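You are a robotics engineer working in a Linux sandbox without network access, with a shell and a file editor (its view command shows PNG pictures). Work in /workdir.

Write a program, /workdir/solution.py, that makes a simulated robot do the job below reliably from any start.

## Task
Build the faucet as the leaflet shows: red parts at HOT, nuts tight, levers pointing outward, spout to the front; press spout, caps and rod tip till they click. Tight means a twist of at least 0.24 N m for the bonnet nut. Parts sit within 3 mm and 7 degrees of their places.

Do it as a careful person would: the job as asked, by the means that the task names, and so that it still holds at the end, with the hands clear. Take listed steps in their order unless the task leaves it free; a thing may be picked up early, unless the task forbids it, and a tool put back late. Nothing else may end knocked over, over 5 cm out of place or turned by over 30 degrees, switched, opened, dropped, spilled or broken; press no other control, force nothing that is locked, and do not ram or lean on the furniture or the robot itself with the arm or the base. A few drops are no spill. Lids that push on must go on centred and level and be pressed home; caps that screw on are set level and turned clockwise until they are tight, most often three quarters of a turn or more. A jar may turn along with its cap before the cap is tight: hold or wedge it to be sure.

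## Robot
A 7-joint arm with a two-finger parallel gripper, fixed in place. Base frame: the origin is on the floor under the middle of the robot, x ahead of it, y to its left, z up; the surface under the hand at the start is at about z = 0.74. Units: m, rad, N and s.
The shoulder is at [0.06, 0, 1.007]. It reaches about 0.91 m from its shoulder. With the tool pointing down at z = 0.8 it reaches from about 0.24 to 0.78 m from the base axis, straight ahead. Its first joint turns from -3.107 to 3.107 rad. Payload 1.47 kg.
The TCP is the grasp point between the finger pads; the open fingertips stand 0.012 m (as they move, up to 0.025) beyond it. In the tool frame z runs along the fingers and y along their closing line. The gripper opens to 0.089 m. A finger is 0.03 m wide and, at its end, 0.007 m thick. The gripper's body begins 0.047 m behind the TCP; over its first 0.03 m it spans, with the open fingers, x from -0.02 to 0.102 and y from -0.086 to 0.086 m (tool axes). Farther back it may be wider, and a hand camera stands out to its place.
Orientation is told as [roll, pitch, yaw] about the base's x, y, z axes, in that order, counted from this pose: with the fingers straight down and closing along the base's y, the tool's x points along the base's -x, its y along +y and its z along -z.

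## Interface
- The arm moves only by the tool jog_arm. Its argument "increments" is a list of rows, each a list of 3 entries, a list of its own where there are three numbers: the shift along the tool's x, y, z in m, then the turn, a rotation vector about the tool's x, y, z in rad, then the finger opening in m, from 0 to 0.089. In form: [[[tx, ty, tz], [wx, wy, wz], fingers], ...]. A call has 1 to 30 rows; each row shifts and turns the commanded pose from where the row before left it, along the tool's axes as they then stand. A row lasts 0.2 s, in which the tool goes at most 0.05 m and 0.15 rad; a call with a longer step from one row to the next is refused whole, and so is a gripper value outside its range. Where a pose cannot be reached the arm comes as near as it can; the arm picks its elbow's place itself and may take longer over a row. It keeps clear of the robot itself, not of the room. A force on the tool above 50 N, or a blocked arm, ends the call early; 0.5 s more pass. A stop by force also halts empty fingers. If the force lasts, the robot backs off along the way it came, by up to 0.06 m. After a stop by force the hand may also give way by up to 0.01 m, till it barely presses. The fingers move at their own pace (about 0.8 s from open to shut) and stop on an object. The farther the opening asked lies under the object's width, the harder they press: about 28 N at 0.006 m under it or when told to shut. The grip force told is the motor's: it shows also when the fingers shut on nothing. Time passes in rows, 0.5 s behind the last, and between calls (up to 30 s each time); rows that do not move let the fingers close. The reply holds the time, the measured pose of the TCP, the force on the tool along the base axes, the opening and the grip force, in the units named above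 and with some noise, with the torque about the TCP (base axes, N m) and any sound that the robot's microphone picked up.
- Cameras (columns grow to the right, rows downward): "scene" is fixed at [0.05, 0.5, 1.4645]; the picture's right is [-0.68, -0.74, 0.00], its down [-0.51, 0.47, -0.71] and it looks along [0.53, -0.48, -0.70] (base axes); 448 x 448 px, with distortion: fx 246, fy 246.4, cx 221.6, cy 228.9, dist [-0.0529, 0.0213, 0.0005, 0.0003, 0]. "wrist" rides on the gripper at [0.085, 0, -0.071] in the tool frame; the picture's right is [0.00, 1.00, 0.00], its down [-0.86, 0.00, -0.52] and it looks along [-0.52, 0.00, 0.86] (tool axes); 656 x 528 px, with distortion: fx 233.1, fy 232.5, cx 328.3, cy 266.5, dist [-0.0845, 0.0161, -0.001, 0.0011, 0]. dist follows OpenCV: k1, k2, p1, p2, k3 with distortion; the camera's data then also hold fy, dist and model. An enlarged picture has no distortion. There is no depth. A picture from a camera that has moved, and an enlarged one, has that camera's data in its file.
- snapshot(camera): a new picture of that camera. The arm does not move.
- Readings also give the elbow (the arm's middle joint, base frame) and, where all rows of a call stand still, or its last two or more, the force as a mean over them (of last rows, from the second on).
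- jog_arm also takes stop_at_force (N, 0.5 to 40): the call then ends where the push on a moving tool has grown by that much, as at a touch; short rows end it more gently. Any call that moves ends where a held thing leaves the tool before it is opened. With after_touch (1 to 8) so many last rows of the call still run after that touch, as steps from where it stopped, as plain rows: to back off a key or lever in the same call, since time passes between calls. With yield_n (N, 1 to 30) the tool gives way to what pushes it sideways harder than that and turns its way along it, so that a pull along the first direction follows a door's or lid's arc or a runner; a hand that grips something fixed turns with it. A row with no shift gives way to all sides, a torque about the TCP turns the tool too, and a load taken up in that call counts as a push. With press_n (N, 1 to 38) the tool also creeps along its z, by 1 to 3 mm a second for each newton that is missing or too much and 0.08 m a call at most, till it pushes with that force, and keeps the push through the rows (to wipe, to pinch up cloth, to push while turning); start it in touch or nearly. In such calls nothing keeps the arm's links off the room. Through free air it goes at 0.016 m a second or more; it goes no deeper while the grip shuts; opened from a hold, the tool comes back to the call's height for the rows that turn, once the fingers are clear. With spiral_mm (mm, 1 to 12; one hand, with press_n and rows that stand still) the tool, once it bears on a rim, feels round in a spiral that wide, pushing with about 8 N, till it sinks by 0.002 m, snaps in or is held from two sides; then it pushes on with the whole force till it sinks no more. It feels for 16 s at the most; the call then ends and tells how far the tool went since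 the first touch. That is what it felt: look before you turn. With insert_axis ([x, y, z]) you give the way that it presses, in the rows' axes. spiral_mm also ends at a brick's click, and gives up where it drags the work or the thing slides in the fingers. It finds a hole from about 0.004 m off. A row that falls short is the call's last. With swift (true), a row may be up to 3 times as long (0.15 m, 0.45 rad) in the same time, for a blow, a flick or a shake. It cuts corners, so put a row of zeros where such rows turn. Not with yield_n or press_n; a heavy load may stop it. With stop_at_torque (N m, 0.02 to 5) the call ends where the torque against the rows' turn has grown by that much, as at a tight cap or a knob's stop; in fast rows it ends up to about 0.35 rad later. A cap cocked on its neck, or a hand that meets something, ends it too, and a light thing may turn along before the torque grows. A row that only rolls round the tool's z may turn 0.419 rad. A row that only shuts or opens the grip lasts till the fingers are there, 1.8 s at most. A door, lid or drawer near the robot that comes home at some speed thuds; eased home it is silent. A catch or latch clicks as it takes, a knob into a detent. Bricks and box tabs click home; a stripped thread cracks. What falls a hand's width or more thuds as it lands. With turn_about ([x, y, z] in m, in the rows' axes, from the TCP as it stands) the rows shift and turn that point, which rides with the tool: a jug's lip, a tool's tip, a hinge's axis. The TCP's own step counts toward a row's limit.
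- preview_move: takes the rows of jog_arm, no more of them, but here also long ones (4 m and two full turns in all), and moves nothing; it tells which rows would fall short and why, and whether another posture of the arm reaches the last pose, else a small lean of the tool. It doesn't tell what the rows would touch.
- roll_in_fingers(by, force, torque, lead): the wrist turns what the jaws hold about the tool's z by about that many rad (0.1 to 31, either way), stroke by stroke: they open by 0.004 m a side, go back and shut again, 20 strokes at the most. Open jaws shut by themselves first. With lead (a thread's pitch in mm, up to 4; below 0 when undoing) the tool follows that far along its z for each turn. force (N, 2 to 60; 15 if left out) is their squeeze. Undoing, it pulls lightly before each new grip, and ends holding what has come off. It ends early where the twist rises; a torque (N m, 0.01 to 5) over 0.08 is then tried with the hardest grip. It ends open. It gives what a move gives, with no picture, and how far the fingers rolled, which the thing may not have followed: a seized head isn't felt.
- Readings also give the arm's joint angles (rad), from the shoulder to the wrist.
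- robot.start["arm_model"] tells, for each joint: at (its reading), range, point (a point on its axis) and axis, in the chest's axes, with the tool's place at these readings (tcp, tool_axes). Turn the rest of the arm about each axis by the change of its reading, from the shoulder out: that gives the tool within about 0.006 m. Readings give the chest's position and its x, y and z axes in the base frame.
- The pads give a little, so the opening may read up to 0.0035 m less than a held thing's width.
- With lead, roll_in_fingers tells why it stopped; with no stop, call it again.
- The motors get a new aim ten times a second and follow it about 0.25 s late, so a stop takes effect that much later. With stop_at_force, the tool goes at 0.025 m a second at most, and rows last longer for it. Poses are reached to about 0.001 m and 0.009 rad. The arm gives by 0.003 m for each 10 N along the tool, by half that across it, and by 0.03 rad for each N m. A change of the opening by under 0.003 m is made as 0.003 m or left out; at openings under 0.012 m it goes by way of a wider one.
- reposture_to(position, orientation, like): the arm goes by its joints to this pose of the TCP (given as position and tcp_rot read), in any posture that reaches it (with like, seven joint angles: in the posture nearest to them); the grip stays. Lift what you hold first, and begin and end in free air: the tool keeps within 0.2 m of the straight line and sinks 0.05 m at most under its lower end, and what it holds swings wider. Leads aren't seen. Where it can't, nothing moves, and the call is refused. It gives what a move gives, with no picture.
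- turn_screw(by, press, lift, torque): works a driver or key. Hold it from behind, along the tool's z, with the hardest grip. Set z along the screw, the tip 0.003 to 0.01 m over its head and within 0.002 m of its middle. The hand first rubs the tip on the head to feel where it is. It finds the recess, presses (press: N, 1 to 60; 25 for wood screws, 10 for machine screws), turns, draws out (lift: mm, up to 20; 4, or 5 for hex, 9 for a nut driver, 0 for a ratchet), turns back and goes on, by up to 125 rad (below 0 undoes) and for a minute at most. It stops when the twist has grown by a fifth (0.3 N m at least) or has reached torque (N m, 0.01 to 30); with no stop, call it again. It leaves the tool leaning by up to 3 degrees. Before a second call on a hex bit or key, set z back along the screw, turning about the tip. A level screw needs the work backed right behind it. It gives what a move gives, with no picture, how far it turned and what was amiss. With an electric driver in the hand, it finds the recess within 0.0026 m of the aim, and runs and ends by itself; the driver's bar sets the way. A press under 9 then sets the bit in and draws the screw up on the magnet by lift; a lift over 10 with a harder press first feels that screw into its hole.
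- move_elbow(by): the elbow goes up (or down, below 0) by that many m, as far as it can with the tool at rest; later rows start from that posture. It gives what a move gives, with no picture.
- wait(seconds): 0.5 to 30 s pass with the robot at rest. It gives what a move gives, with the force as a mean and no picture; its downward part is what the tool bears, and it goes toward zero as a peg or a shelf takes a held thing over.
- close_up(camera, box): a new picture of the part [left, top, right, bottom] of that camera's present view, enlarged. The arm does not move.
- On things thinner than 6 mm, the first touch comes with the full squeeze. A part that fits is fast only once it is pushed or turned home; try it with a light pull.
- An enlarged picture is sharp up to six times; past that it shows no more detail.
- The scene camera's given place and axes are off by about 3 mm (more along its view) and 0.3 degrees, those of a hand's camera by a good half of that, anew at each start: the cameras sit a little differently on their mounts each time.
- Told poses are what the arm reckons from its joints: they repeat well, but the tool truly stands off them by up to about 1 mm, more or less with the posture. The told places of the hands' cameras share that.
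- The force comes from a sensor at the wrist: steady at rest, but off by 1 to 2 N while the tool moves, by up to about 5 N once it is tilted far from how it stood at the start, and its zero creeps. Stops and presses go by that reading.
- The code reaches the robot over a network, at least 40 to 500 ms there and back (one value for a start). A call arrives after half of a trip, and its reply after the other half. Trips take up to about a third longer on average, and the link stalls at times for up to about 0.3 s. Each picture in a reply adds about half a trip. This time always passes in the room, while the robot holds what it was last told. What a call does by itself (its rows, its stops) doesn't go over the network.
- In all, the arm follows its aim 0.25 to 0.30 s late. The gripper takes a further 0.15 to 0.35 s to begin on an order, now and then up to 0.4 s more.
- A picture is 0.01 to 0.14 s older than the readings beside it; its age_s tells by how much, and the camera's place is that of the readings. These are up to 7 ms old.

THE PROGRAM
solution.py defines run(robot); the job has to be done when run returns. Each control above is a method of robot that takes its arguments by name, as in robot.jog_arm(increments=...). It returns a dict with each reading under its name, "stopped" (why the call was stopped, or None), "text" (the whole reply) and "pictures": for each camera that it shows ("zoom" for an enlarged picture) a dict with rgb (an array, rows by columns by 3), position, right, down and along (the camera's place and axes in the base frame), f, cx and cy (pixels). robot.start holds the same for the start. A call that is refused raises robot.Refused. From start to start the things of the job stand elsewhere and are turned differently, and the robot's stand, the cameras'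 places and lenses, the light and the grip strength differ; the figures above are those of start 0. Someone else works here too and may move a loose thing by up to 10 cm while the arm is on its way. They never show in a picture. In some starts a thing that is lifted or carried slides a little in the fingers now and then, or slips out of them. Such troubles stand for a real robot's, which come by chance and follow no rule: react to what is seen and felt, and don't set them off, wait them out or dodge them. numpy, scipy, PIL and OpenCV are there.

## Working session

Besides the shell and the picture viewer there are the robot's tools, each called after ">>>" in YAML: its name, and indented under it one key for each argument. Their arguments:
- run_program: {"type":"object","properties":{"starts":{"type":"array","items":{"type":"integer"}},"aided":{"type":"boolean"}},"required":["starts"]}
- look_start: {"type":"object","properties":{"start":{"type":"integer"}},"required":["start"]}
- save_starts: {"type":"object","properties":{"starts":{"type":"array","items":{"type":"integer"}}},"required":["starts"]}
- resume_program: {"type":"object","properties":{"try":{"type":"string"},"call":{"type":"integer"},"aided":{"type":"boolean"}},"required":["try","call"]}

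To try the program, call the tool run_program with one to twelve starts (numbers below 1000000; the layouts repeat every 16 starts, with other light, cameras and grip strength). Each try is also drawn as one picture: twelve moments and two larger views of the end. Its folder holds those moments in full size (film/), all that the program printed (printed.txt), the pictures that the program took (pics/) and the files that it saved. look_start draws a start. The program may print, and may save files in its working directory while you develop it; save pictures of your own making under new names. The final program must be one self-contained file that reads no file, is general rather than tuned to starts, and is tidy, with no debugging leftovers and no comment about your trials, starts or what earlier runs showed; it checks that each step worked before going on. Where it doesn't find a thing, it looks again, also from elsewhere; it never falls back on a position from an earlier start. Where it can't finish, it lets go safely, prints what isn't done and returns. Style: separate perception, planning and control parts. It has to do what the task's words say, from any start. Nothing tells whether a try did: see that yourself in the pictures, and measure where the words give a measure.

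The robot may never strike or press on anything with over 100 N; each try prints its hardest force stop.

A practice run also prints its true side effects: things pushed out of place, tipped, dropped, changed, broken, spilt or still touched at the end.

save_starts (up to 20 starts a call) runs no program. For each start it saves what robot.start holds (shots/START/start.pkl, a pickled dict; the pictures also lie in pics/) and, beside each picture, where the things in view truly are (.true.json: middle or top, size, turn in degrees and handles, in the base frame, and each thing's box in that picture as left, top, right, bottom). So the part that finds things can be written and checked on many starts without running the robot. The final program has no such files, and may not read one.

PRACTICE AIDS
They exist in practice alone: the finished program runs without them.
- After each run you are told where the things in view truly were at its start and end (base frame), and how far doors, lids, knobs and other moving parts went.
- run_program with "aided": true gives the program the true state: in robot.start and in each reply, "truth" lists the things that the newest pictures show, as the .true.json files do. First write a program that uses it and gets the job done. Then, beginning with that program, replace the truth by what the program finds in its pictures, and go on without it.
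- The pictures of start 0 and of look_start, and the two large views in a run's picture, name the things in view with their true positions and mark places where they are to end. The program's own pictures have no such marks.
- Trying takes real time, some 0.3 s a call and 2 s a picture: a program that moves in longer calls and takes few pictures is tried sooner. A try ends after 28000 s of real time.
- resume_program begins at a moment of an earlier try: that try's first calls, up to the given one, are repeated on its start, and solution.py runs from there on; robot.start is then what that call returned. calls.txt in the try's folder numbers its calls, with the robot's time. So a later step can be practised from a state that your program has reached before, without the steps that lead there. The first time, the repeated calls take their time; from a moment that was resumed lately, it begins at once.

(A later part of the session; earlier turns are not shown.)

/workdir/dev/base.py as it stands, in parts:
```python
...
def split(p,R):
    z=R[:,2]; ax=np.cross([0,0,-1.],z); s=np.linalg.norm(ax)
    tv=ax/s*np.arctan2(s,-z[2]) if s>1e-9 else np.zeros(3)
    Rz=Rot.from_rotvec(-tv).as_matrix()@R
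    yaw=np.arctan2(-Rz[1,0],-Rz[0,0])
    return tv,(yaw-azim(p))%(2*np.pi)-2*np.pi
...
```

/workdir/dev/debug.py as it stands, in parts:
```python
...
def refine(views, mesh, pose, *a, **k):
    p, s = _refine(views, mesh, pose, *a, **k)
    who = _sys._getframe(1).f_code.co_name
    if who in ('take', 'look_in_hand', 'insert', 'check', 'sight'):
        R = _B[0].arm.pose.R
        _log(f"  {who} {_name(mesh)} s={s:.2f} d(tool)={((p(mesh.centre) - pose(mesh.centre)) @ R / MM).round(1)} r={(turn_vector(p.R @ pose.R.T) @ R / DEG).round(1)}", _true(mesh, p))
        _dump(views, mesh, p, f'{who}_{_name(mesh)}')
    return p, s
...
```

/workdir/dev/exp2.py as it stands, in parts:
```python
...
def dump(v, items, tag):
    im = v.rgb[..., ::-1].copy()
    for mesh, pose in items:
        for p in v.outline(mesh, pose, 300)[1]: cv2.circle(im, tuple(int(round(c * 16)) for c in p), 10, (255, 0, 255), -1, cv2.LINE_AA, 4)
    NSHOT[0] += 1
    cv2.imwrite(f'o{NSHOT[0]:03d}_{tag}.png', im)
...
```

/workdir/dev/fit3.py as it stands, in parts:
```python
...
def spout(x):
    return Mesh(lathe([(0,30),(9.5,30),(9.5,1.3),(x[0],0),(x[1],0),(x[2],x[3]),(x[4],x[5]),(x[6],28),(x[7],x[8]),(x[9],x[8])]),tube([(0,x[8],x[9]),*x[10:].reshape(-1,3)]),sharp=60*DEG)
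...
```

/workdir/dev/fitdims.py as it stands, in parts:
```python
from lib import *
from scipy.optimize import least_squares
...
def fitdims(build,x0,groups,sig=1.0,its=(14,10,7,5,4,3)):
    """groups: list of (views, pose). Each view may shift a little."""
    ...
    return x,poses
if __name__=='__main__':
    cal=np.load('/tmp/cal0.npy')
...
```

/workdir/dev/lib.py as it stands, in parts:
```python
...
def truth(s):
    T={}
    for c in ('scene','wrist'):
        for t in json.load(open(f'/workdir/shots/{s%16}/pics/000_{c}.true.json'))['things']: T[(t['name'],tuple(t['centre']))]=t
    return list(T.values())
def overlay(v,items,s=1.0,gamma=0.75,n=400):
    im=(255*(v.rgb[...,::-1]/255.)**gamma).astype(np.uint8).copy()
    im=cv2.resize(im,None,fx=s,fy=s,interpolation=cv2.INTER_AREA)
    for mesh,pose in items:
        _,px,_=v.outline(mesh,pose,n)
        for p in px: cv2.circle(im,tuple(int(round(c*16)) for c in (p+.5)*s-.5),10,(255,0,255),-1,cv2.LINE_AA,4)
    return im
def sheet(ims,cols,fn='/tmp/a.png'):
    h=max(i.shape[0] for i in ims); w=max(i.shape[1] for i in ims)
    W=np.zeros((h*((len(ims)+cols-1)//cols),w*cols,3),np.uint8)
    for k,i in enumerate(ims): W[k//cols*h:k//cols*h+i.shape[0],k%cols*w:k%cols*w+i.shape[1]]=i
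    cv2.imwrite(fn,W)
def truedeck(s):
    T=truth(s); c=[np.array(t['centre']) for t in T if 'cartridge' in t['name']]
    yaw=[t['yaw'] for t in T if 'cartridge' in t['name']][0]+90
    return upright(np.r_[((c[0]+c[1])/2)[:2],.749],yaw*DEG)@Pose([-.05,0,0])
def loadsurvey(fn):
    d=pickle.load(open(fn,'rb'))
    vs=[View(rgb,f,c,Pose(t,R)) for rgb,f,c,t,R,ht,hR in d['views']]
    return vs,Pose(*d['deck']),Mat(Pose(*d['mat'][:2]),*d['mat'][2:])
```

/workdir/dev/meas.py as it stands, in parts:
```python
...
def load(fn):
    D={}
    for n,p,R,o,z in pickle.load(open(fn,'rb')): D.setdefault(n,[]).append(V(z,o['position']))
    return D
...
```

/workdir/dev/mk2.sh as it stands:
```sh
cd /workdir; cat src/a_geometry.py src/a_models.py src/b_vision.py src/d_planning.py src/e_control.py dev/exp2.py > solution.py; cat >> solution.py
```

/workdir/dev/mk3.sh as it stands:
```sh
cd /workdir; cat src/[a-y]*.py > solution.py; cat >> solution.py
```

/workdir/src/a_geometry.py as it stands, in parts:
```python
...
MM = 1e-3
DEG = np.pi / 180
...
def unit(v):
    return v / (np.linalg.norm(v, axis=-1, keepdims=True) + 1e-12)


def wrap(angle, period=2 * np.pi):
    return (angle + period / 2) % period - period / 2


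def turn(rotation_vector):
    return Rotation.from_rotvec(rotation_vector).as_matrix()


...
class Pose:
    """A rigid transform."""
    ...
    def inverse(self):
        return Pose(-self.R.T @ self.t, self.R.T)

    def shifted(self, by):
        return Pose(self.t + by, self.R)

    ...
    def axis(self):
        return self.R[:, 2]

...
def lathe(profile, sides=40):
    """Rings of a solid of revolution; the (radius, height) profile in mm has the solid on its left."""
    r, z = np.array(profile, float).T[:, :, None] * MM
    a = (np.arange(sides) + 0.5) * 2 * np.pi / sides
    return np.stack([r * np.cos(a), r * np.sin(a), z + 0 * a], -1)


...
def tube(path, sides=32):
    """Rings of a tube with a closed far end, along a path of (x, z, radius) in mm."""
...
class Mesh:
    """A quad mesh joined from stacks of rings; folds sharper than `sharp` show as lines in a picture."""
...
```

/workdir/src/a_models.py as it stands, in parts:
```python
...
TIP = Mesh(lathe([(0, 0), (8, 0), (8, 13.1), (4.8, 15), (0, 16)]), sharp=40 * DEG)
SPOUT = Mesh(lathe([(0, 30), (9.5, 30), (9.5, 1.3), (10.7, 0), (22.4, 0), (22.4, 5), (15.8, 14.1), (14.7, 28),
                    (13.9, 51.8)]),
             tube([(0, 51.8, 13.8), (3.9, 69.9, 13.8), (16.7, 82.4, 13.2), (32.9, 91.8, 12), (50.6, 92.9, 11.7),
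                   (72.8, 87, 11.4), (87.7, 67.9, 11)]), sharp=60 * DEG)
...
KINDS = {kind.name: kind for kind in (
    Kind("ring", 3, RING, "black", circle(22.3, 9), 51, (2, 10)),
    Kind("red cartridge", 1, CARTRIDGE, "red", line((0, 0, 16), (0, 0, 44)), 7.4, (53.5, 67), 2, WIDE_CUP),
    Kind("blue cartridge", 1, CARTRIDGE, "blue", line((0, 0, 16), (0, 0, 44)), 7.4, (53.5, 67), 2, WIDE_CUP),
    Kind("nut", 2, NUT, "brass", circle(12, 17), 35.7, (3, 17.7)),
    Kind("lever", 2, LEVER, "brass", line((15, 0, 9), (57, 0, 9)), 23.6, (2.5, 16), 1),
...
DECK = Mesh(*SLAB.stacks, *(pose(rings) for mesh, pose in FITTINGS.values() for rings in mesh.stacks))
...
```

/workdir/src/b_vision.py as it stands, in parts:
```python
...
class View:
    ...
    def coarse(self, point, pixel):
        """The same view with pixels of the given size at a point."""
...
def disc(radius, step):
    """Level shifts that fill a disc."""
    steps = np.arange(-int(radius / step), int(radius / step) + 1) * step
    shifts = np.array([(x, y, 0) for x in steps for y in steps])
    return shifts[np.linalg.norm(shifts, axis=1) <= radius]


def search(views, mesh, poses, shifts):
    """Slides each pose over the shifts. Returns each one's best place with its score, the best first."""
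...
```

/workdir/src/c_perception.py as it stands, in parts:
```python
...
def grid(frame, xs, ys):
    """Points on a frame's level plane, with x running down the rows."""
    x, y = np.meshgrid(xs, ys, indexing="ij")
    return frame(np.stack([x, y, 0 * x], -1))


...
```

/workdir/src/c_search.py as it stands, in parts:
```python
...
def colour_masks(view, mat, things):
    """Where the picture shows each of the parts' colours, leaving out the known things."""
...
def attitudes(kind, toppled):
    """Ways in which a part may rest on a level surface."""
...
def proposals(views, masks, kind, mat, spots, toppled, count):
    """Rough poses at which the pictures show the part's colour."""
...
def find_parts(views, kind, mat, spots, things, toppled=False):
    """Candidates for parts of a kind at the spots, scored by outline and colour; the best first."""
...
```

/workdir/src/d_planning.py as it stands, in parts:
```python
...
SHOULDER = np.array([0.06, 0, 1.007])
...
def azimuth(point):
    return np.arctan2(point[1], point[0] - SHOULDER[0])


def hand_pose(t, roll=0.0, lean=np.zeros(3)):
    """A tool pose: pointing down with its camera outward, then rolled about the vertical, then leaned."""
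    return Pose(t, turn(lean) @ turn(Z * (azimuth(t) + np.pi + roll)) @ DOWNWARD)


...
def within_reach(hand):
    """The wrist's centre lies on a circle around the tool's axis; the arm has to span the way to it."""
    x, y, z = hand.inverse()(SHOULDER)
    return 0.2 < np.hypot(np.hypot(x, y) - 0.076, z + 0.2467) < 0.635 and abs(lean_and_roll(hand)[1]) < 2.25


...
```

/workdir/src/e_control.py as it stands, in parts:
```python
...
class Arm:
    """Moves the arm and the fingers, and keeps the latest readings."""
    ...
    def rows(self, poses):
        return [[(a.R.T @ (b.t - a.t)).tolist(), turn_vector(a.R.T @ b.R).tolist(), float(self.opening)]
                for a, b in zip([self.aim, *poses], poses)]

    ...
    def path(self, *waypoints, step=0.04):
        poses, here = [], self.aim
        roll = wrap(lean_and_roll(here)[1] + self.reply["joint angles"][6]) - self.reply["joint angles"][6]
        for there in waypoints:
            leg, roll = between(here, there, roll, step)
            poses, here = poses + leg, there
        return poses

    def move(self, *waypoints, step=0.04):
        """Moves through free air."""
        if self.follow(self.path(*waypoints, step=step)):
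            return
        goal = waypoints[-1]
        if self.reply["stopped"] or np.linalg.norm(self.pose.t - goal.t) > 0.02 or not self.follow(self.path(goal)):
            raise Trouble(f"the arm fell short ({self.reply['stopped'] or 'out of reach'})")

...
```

View /tmp/a.png

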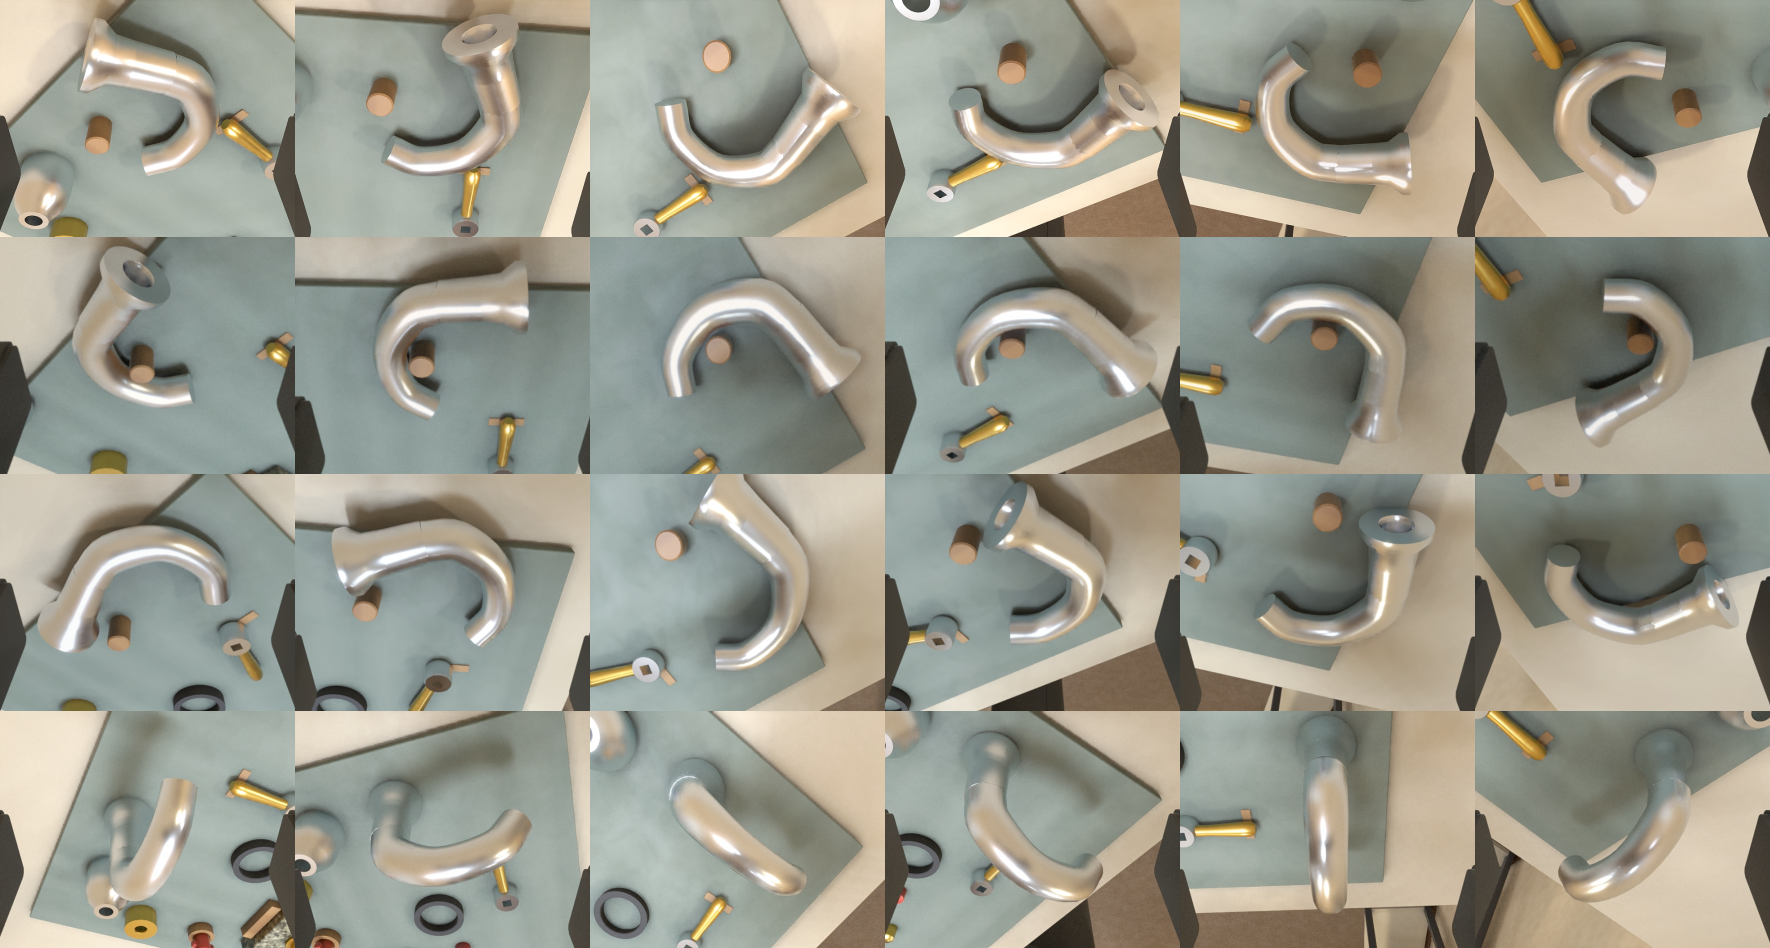

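```bash
cd /workdir; cat > /tmp/s2.py <<'EOF'
exec(open('/workdir/dev/lib.py').read())
ims=[];out={}
for s in (5,9,12,14):
    fn=f'/workdir/runs/021_start{s}/spout.pkl'
    d=pickle.load(open(fn,'rb')); t=[t for t in (d['truth'] if isinstance(d['truth'],list) else [d['truth']]) if 'spout' in t['name']][0]
    vs,deck,mat=loadsurvey(fn); kind=KINDS['spout']; c=np.array(t['centre'])
    poses=[p.shifted(np.r_[c[:2],.749]) for p in attitudes(kind,False)]
    f=search([v.coarse(c,1.5*MM) for v in vs],SPOUT,poses,disc(.02,2*MM))
    p=f[0][1]
    for i in range(2): p,sc=refine(vs,SPOUT,p,[.005]*3+[.08]*3,reaches=(16,10,6,4))
    print(s,[round(x[0],2) for x in f[:6]],sc,(p(SPOUT.centre)-c)*1e3,p.tilt/DEG,p.yaw/DEG)
    out[s]=(p.t,p.R)
    for v in vs[1:5]: ims.append(overlay(v,[(SPOUT,p)],0.65))
pickle.dump(out,open('/tmp/sp.pkl','wb'))
sheet(ims,4)
EOF
time python3 /tmp/s2.py
```

```text
5 [np.float32(0.27), np.float32(0.26), np.float32(0.21), np.float32(0.21), np.float32(0.2), np.float32(0.19)] 0.6335883049410396 [ 1.00034463 -3.66088114  1.67364608] 95.41870468854509 69.7637162927916
9 [np.float32(0.25), np.float32(0.23), np.float32(0.21), np.float32(0.2), np.float32(0.19), np.float32(0.19)] 0.5272324232352956 [ 1.90513822 -3.71862903  0.82726779] 96.31766133271273 143.29695193140498
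12 [np.float32(0.3), np.float32(0.24), np.float32(0.21), np.float32(0.2), np.float32(0.19), np.float32(0.19)] 0.6827839172436398 [ 4.00441077 -0.05496431 -0.23377074] 96.25757232300661 155.43451398946655
14 [np.float32(0.27), np.float32(0.19), np.float32(0.15), np.float32(0.15), np.float32(0.12), np.float32(0.11)] 0.6124376588155007 [ 2.98425054  0.47305499 -2.18236424] 2.0634645078729035 -179.9553012008622
real	0m6.248s
user	0m6.218s
sys	0m0.140s
```

View /tmp/a.png

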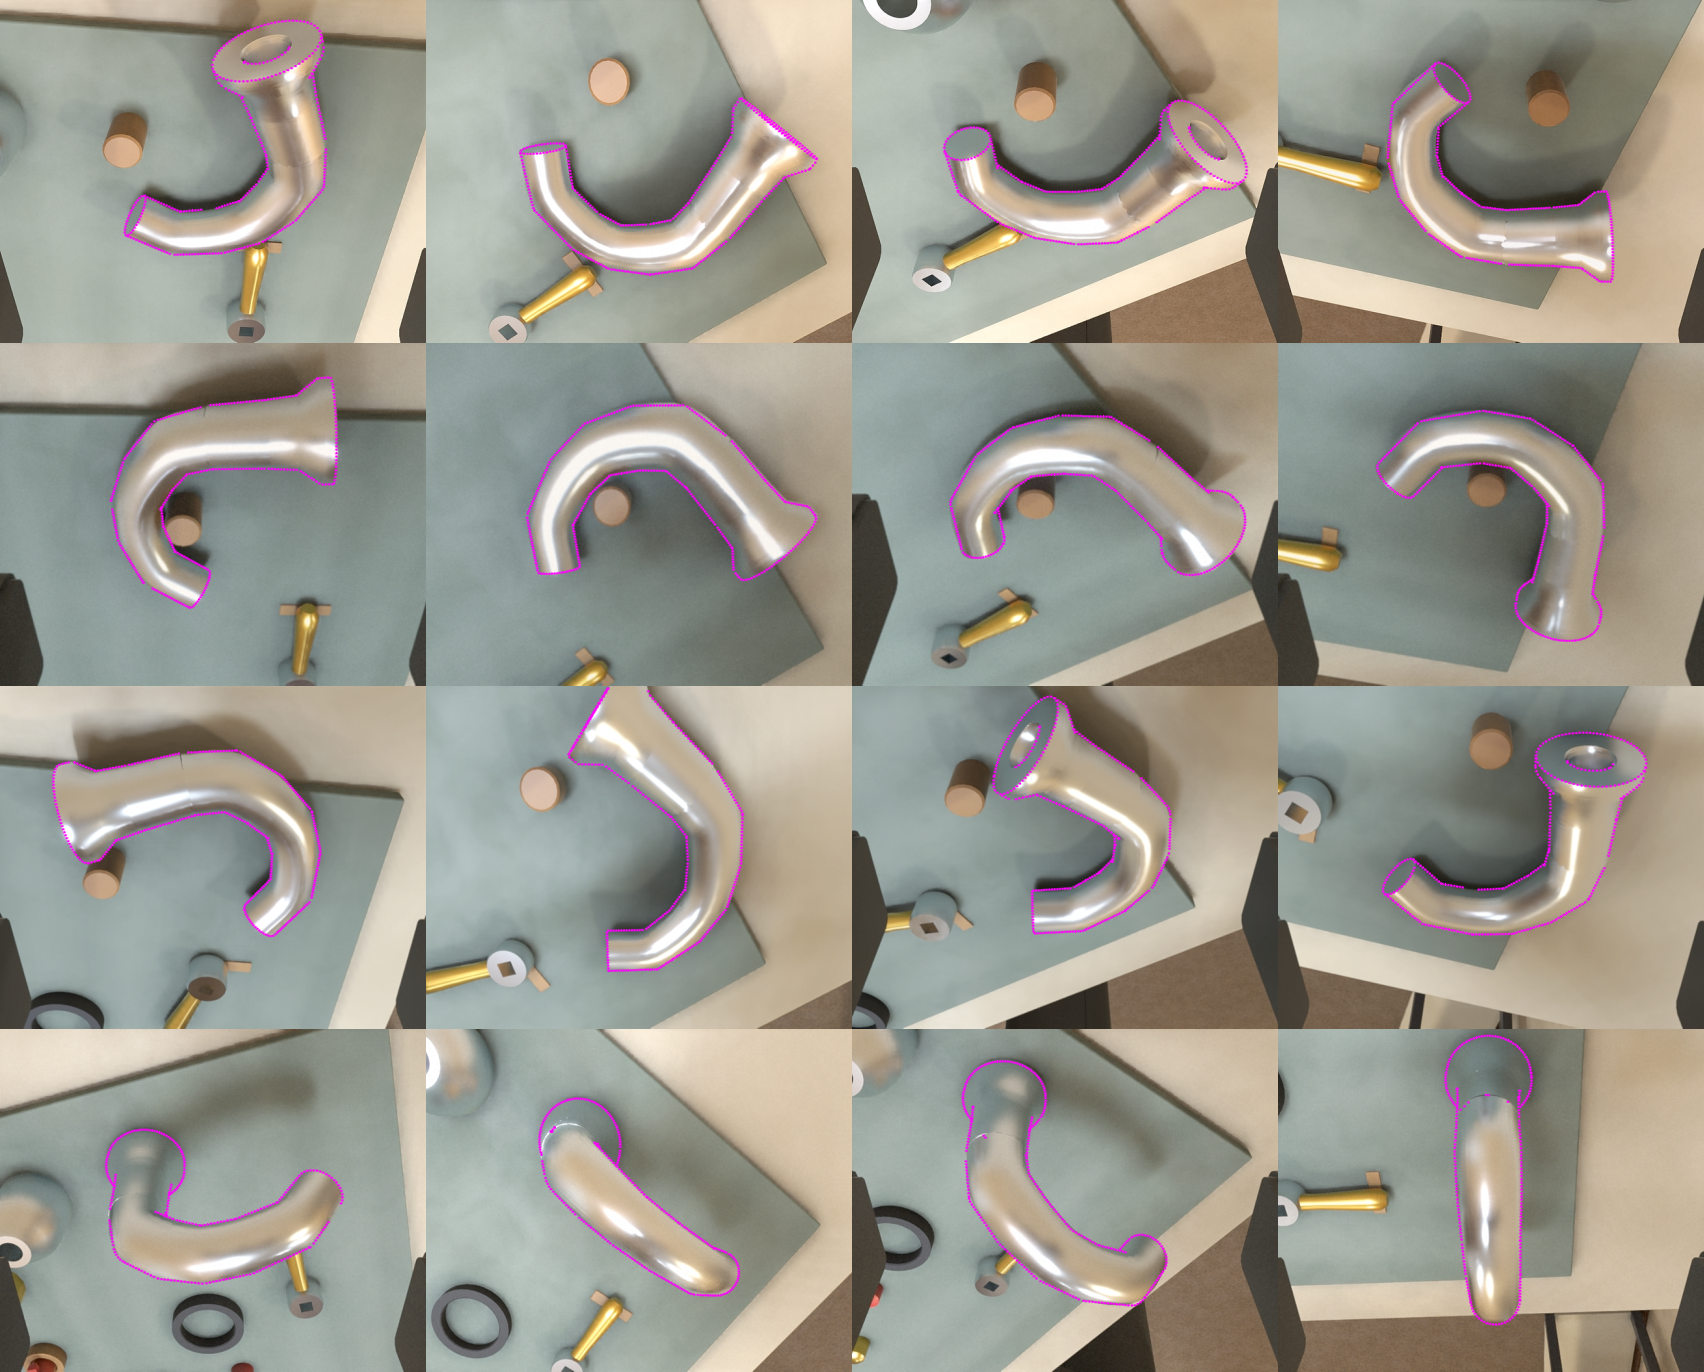

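```bash
cd /workdir; cat > /tmp/s3.py <<'EOF'
exec(open('/workdir/dev/lib.py').read())
src=open('/workdir/dev/fitdims.py').read().split("if __name__")[0].replace('from lib import *','')
exec(src)
from scipy.interpolate import CubicSpline
P=pickle.load(open('/tmp/sp.pkl','rb')); G=[]
for s in (5,9,12,14):
    vs,deck,mat=loadsurvey(f'/workdir/runs/021_start{s}/spout.pkl'); G.append((vs,Pose(*P[s]),0.01))
def path(x):
    c=np.vstack([[0,x[7],x[8]],x[9:].reshape(-1,3)]); u=np.arange(len(c))
    return CubicSpline(u,c)(np.linspace(0,len(c)-1,13))
def spout(x):
    return Mesh(lathe([(0,30),(9.5,30),(9.5,1.3),(x[0],0),(x[1],0),(x[1],x[2]),(x[3],x[4]),(x[5],28),(x[6],x[7])]),tube(path(x)),sharp=60*DEG)
x0=[10.7,22.4,5,15.8,14.1,14.7,13.9,51.8,13.8, 8,74,13.5, 30,90,12.3, 62,91,11.6, 87.7,67.9,11]
x,ps=fitdims(spout,x0,G,2,its=(8,6,5,4,3,3))
print(np.round(x,1).tolist(),[(p.t,p.tilt/DEG,p.yaw/DEG) for p in ps]); m=spout(x); print(path(x).round(1).tolist())
sheet([overlay(v,[(m,p)],.65) for g,p in zip(G,ps) for v in g[0][2:6]],4)
pickle.dump({s:(p.t,p.R) for s,p in zip((5,9,12,14),ps)},open('/tmp/sp2.pkl','wb'))
EOF
time python3 /tmp/s3.py
```

```text
score [0.71 0.72 0.67 0.79 0.73 0.68 0.69 0.66 0.63 0.68 0.57 0.67 0.72 0.7  0.69 0.7  0.74 0.74 0.65 0.64 0.69 0.66 0.64 0.68]
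[10.8, 22.5, 5.2, 16.0, 14.2, 14.9, 13.8, 56.4, 12.1, 7.4, 73.6, 13.6, 29.9, 90.2, 12.3, 60.5, 91.6, 11.4, 88.2, 68.1, 10.9] [(array([0.66528829, 0.05142606, 0.77283807]), np.float64(95.56190040584353), np.float64(69.85486057500813)), (array([0.62688356, 0.01252079, 0.7719142 ]), np.float64(96.3073090598392), np.float64(143.1490420912555)), (array([0.66800704, 0.14530136, 0.7701306 ]), np.float64(96.27312217403855), np.float64(155.4770504596375)), (array([ 0.41527568, -0.42973371,  0.74918679]), np.float64(2.0556640032326245), np.float64(179.85030724475425))]
[[0.0, 56.4, 12.1], [0.4, 61.2, 13.2], [2.9, 67.1, 13.7], [7.4, 73.6, 13.6], [13.5, 80.0, 13.3], [21.1, 85.7, 12.8], [29.9, 90.2, 12.3], [39.7, 92.9, 11.9], [50.0, 93.5, 11.6], [60.5, 91.6, 11.4], [70.6, 87.0, 11.2], [80.0, 79.2, 11.1], [88.2, 68.1, 10.9]]
real	0m11.663s
user	0m21.185s
sys	0m1.007s
```

View /tmp/a.png

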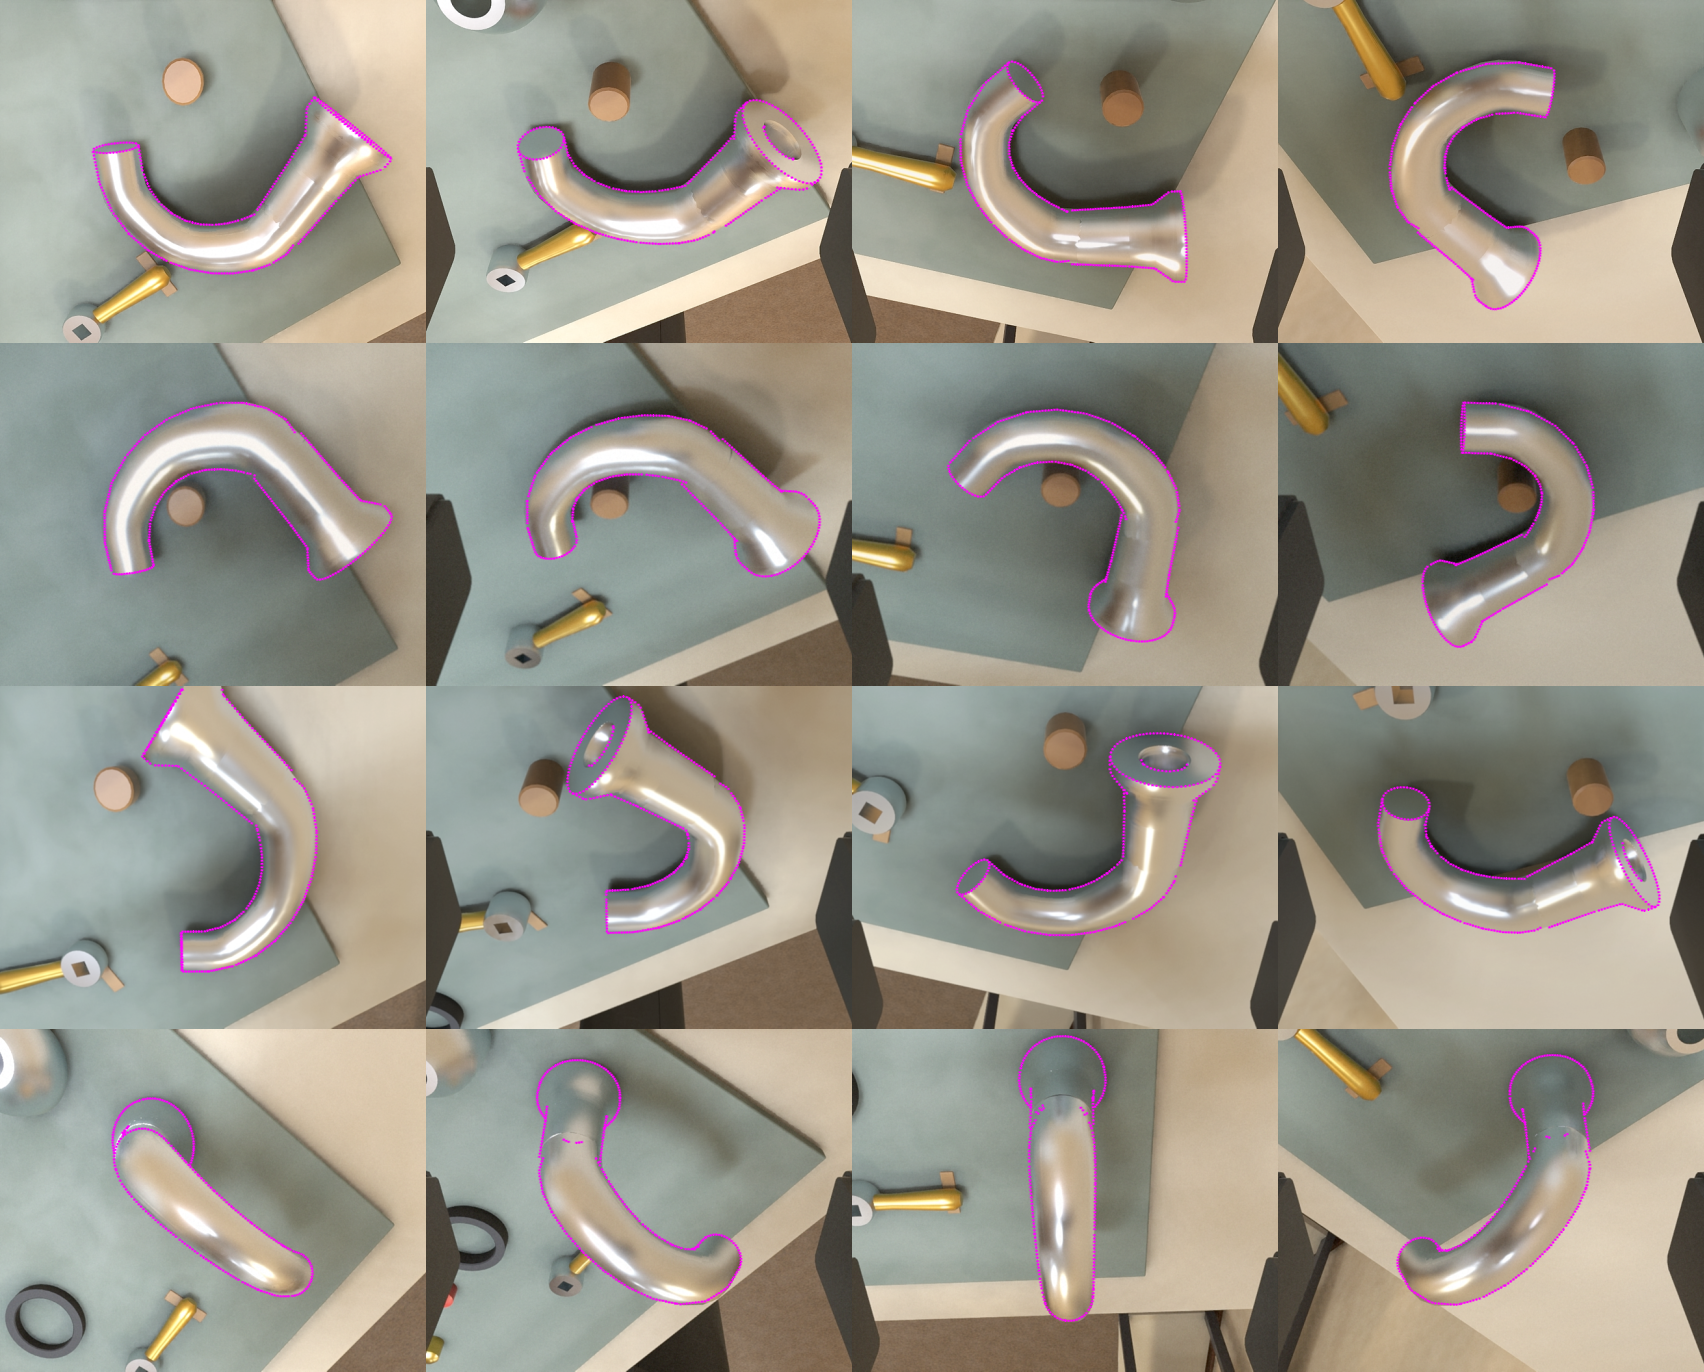

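```bash
cd /workdir; python3 - <<'EOF'
import re
s=open('src/a_models.py').read()
a=s.index('SPOUT = Mesh('); b=s.index('\nPEG =')
s=s[:a]+'''SPOUT = Mesh(lathe([(0, 30), (9.5, 30), (9.5, 1.3), (10.8, 0), (22.5, 0), (22.5, 5.2), (16, 14.2), (14.9, 28),
                    (13.9, 52)]),
             tube([(0, 52, 13.8), (0.4, 60, 13.7), (2.9, 67.1, 13.7), (7.4, 73.6, 13.6), (13.5, 80, 13.3),
                   (21.1, 85.7, 12.8), (29.9, 90.2, 12.3), (39.7, 92.9, 11.9), (50, 93.5, 11.6), (60.5, 91.6, 11.4),
                   (70.6, 87, 11.2), (80, 79.2, 11.1), (88.2, 68.1, 10.9)], 24), sharp=60 * DEG)
'''+s[b:]
open('src/a_models.py','w').write(s)
EOF
cat > /tmp/s4.py <<'EOF'
exec(open('/workdir/dev/lib.py').read())
st=pickle.load(open('/workdir/shots/0/start.pkl','rb')); print(json.dumps(st['arm_model'])[:1800])
P=pickle.load(open('/tmp/sp2.pkl','rb'))
for s in (5,6,7,9,12):
    t=[t for t in truth(s) if 'spout' in t['name']][0]; d=truedeck(s)
    print(s,t['centre'],t['yaw'],'deck',d.t.round(3),round(d.yaw/DEG),'peg',d([-.08,-.34,0]).round(3))
    if s in P:
        p=Pose(*P[s]); print('   axis az',round(np.arctan2(p.axis[1],p.axis[0])/DEG),'nose az',round(np.arctan2(p.R[1,0],p.R[0,0])/DEG),'y',p.R[:,1].round(2))
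for s in range(16):
    d=truedeck(s); print(s,d.t.round(2),round(d.yaw/DEG),round((d.yaw-azimuth(d.t))/DEG), 'peg',d([-.08,-.34,0]).round(2))
EOF
python3 /tmp/s4.py; grep -n "spout" dev/exp*.py | head -20
```

```text
{"at": [1.5598, -0.71471, -1.02922, 1.9916, -0.59638, 1.56975, -2.47802], "range": [[-3.05433, 3.05433], [-2.02458, 2.05949], [-3.05433, 3.05433], [-0.05236, 3.15905], [-3.05433, 3.05433], [-1.65806, 3.10669], [-3.05433, 3.05433]], "point": [[0.06, 0.0, 0.0], [0.06, 0.0, 0.0], [0.0579, -0.192, 0.2213], [0.1031, -0.1721, 0.239], [0.4001, 0.004, 0.3031], [0.4001, 0.004, 0.3031], [0.4601, 0.0508, 0.2062]], "axis": [[0.0, 0.0, 1.0], [-0.9999, 0.011, 0.0], [-0.0072, -0.6553, 0.7553], [-0.5083, 0.6529, 0.5616], [0.789, 0.6144, -0.0001], [-0.6144, 0.789, -0.0001], [0.0008, 0.0006, -1.0]], "slides": [false, false, false, false, false, false, false], "tcp": [0.4602, 0.0509, 0.0564], "tool_axes": [[-1.0, 0.0019, -0.0008], [0.0019, 1.0, 0.0006], [0.0008, 0.0006, -1.0]]}
5 [0.63, 0.109, 0.765] -37.0 deck [0.484 0.428 0.749] 45 peg [0.668 0.131 0.749]
   axis az 158 nose az 68 y [ 0.08 -0.06 -0.99]
6 [0.59, 0.088, 0.765] -65.0 deck [0.449 0.393 0.749] 45 peg [0.633 0.096 0.749]
7 [0.639, 0.079, 0.765] -107.0 deck [0.484 0.357 0.749] 45 peg [0.668 0.06  0.749]
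9 [0.627, 0.08, 0.765] 48.0 deck [0.449 0.392 0.749] 45 peg [0.633 0.095 0.749]
   axis az 53 nose az 143 y [0.07 0.08 0.99]
12 [0.608, 0.115, 0.765] 50.0 deck [0.449 0.463 0.749] 45 peg [0.633 0.166 0.749]
   axis az -116 nose az 154 y [ 0.07  0.09 -0.99]
0 [0.54 0.01 0.75] 0 -1 peg [ 0.46 -0.33  0.75]
1 [0.41 0.43 0.75] 45 -5 peg [0.6  0.13 0.75]
2 [0.48 0.43 0.75] 45 0 peg [0.67 0.13 0.75]
3 [0.52 0.39 0.75] 45 4 peg [0.7  0.1  0.75]
4 [0.38 0.39 0.75] 45 -6 peg [0.56 0.1  0.75]
5 [0.48 0.43 0.75] 45 0 peg [0.67 0.13 0.75]
6 [0.45 0.39 0.75] 45 0 peg [0.63 0.1  0.75]
7 [0.48 0.36 0.75] 45 5 peg [0.67 0.06 0.75]
8 [0.38 0.39 0.75] 45 -6 peg [0.56 0.1  0.75]
9 [0.45 0.39 0.75] 45 0 peg [0.63 0.1  0.75]
10 [0.48 0.29 0.75] 45 11 peg [ 0.67 -0.01  0.75]
11 [0.52 0.39 0.75] 45 5 peg [0.7  0.1  0.75]
12 [0.45 0.46 0.75] 45 -5 peg [0.63 0.17 0.75]
13 [0.54 0.01 0.75] 0 -1 peg [ 0.46 -0.33  0.75]
14 [ 0.5  -0.09  0.75] 0 12 peg [ 0.42 -0.43  0.75]
15 [0.56 0.36 0.75] 45 9 peg [0.74 0.06 0.75]
```

```bash
cd /workdir; cat > /tmp/t10.py <<'EOF'
exec(open('/workdir/dev/lib.py').read())
vs,deck,mat=loadsurvey('/workdir/runs/020_start0/o001_survey.pkl')
spots=grid(mat.frame,np.arange(-mat.half[0]-0.06,mat.half[0]+0.035,5*MM),np.arange(-mat.half[1]-0.08,mat.half[1]+0.08,5*MM)).reshape(-1,3)
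kind=KINDS['lever']; things=[(DECK,deck)]
masks=[colour_masks(v,mat,things) for v in vs]
pr=proposals(vs,masks,kind,mat,spots,False,60)
print([(deck.inverse()(p.t)[:2]*1e3).round().astype(int).tolist() for p in pr])
print([(deck.inverse()(np.array(t['centre']))[:2]*1e3).round() for t in truth(0) if 'lever' in t['name']])
print([(round(p.score,2),(deck.inverse()(p.centre)[:2]*1e3).round().tolist()) for p in find_parts(vs,kind,mat,spots,things)])
ims=[]
for v,m in zip(vs,masks):
    im=v.rgb[...,::-1].copy(); im[m['brass']>0.5]=(255,0,255); ims.append(cv2.resize(im,None,fx=.8,fy=.8))
sheet(ims,3)
EOF
python3 /tmp/t10.py
```

```text
[[-214, -232], [-284, -251], [-229, -237], [-299, -256], [-194, -222], [-249, -275], [-249, -208], [-244, -183], [-256, -289], [-239, -223], [-237, -254], [-254, -228], [-226, -281], [-227, -264], [-262, -256], [-261, 256], [-242, 186], [-234, -198], [-267, -206], [-221, -206], [-264, -246], [-249, -240], [-249, -225], [-249, -210], [-249, -195], [-249, -180], [-249, -165], [-249, 95], [-249, 110], [-249, 125], [-249, 140], [-249, 155], [-249, -168], [-249, -153], [-249, -138], [-249, -123], [-249, -108], [-249, -93], [-249, 167], [-249, 182], [-249, 197], [-249, 212], [-249, 227], [-256, -79], [-237, -149], [-256, 241], [-237, 171], [-226, 153], [-227, 106], [-234, 172], [-227, 121], [-234, 90], [-254, -193], [-226, -87], [-267, -146], [-262, 84], [-227, 136], [-227, -234], [-267, 164], [-234, 187]]
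[array([-144., -234.]), array([-137.,  224.])]
[(np.float32(0.42), [-258.0, 241.0]), (np.float32(0.31), [-257.0, 208.0]), (np.float32(0.27), [-258.0, -147.0]), (np.float32(0.27), [-257.0, 147.0]), (np.float32(0.27), [-257.0, 185.0]), (np.float32(0.27), [-257.0, -234.0]), (np.float32(0.27), [-257.0, 170.0]), (np.float32(0.26), [-258.0, -183.0]), (np.float32(0.26), [-258.0, -222.0]), (np.float32(0.25), [-258.0, -198.0]), (np.float32(0.25), [-258.0, -180.0]), (np.float32(0.24), [-258.0, -161.0]), (np.float32(0.24), [-257.0, 162.0]), (np.float32(0.23), [-257.0, 150.0])]
```

View /tmp/a.png

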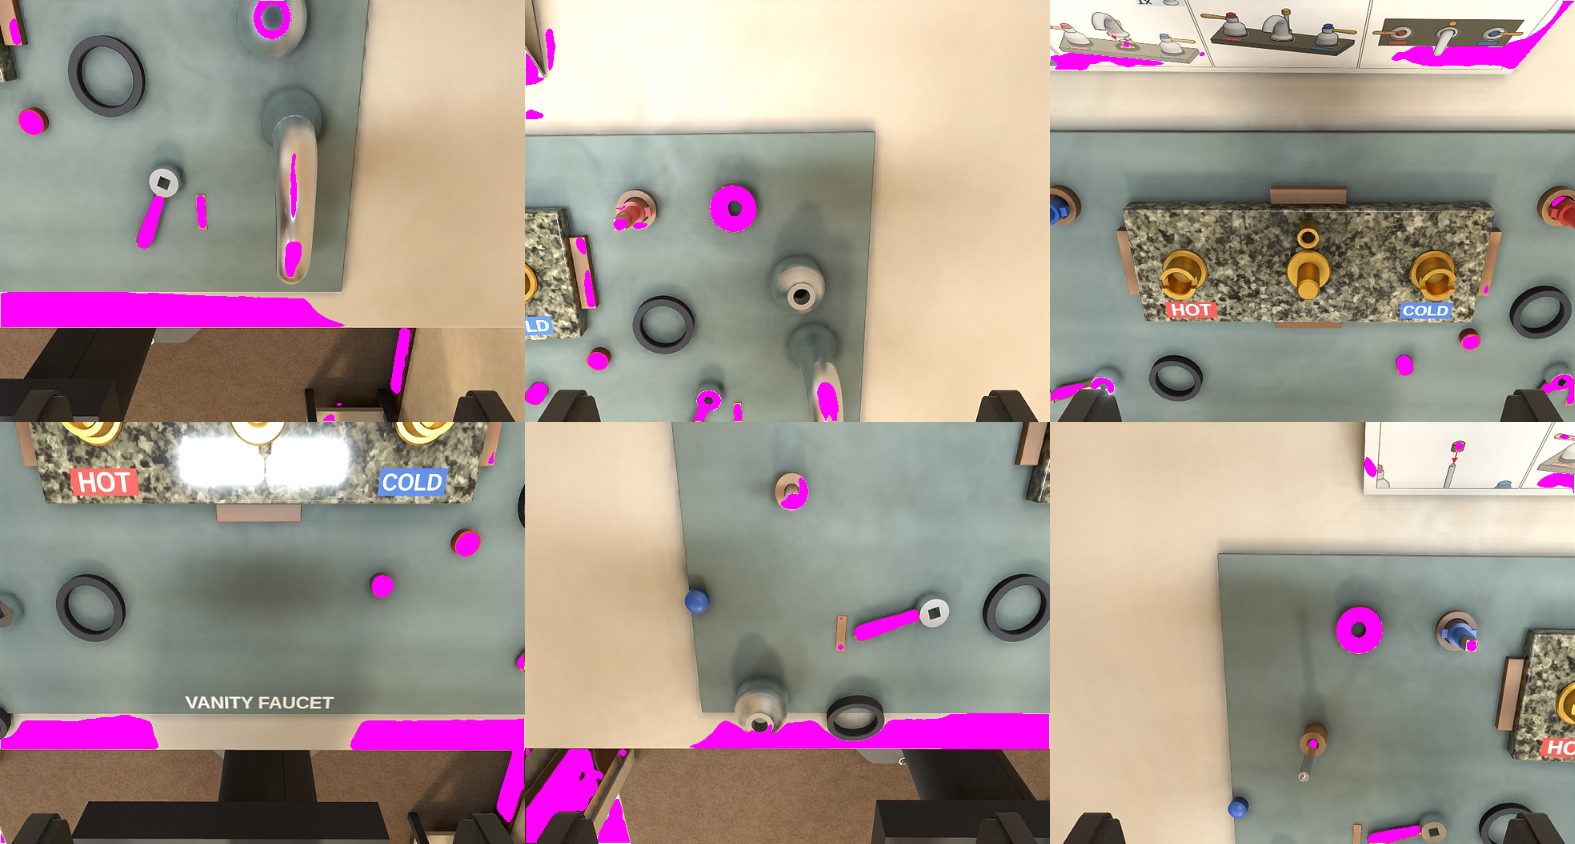

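```bash
cd /workdir; grep -E "plan cost|STEP" runs/020_start0/printed.txt | head -40; sh dev/mk3.sh <<'EOF'
def run(robot):
    import time
    arm = Arm(robot)
    for P in ([0.64, 0.08, 0.78], [0.52, 0.15, 0.78]):
        P = np.array(P)
        arm.move(hand_pose(P + Z * 0.15))
        print('joints', arm.reply['joint angles'], arm.reply['elbow'])
        out = unit((P - SHOULDER) * [1, 1, 0]); t0 = time.time(); seen = set()
        for lean, rolls in ((51, (0,)), (66, (0,)), (28, (180,))):
            for az in range(0, 360, 30):
                d = turn(Z * az * DEG) @ out   # where the fingers point
                for extra in rolls:
                    goal = hand_pose(P, wrap((az + extra) * DEG), np.cross(d, Z) * lean * DEG)
                    poses = arm.path(goal.shifted(Z * 0.1), goal, step=0.1)
                    poses = poses[::-1][::2][::-1]
                    r = robot.preview_move(increments=arm.rows(poses))
                    ok = 'every row is in reach' in r['text']
                    print(lean, az, round(wrap((az + extra) * DEG) / DEG), within_reach(goal), 'OK' if ok else r['text'][:230].replace('\n', ' '))
        print(time.time() - t0, list(r.keys()))
EOF
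```

```text
[39|60] STEP ring (left) real 73s
[43|90]   plan cost 0.42 grip-lean 0 lean 0 roll -0.00 at [ 0.  0. 26.] open 65 (0.5s)
[61|112] STEP ring (stub) real 114s
[65|119]   plan cost 0.43 grip-lean 0 lean 0 roll 0.07 at [ 0.  0. 26.] open 65 (0.8s)
[83|142] STEP ring (right) real 147s
[87|149]   plan cost 0.37 grip-lean 0 lean 20 roll -0.49 at [ 0.   0.  24.5] open 65 (0.3s)
[106|175] STEP red cartridge (left) real 179s
[110|181]   plan cost 0.04 grip-lean 0 lean 0 roll 0.35 at [ 0.   0.  78.2] open 21 (0.1s)
[132|208] STEP blue cartridge (right) real 214s
[136|214]   plan cost 0.04 grip-lean 0 lean 0 roll -0.39 at [ 0.   0.  78.2] open 21 (0.1s)
[158|242] STEP nut (left) real 249s
[162|250]   plan cost 0.00 grip-lean 0 lean 0 roll 0.01 at [ 0.   0.  27.3] open 50 (0.4s)
[197|384] STEP nut (right) real 500s
[201|390]   plan cost 0.01 grip-lean 0 lean 0 roll 0.05 at [ 0.   0.  27.3] open 50 (0.7s)
[243|541] STEP bell (left) real 792s
[247|548]   plan cost 0.01 grip-lean 0 lean 0 roll -0.05 at [ 0.   0.  29.3] open 59 (0.3s)
[269|580] STEP bell (right) real 836s
[273|587]   plan cost 0.00 grip-lean 0 lean 0 roll 0.02 at [ 0.   0.  29.3] open 59 (0.3s)
[289|614] STEP lever (left) real 878s
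[309|646]   plan cost 0.15 grip-lean 0 lean 2 roll 1.36 at [ 0.   0.  27.4] open 38 (0.1s)
[325|668] STEP lever (right) real 939s
[329|676]   plan cost 0.03 grip-lean 0 lean 2 roll 0.14 at [ 0.   0.  27.4] open 38 (0.1s)
[351|703] STEP red cap (left) real 976s
[355|710]   plan cost 0.51 grip-lean 0 lean 1 roll 1.40 at [ 6.  0. 27.] open 32 (1.5s)
[391|756] STEP blue cap (right) real 1062s
[395|764]   plan cost 0.12 grip-lean 0 lean 0 roll 0.03 at [ 0.  0. 27.] open 32 (0.3s)
[414|787] STEP rod (guide) real 1103s
[418|795]   plan cost 0.00 grip-lean 0 lean 0 roll 0.03 at [ 0.   0.  86.8] open 22 (0.3s)
[437|822] STEP tip (guide) real 1149s
[441|829]   plan cost 0.05 grip-lean 0 lean 0 roll -0.53 at [ 0.  0. 27.] open 30 (1.2s)
[473|867] STEP spout (stub) real 1234s
[480|882] STEP spout (stub) real 1248s
[487|895] STEP spout (stub) real 1260s
```

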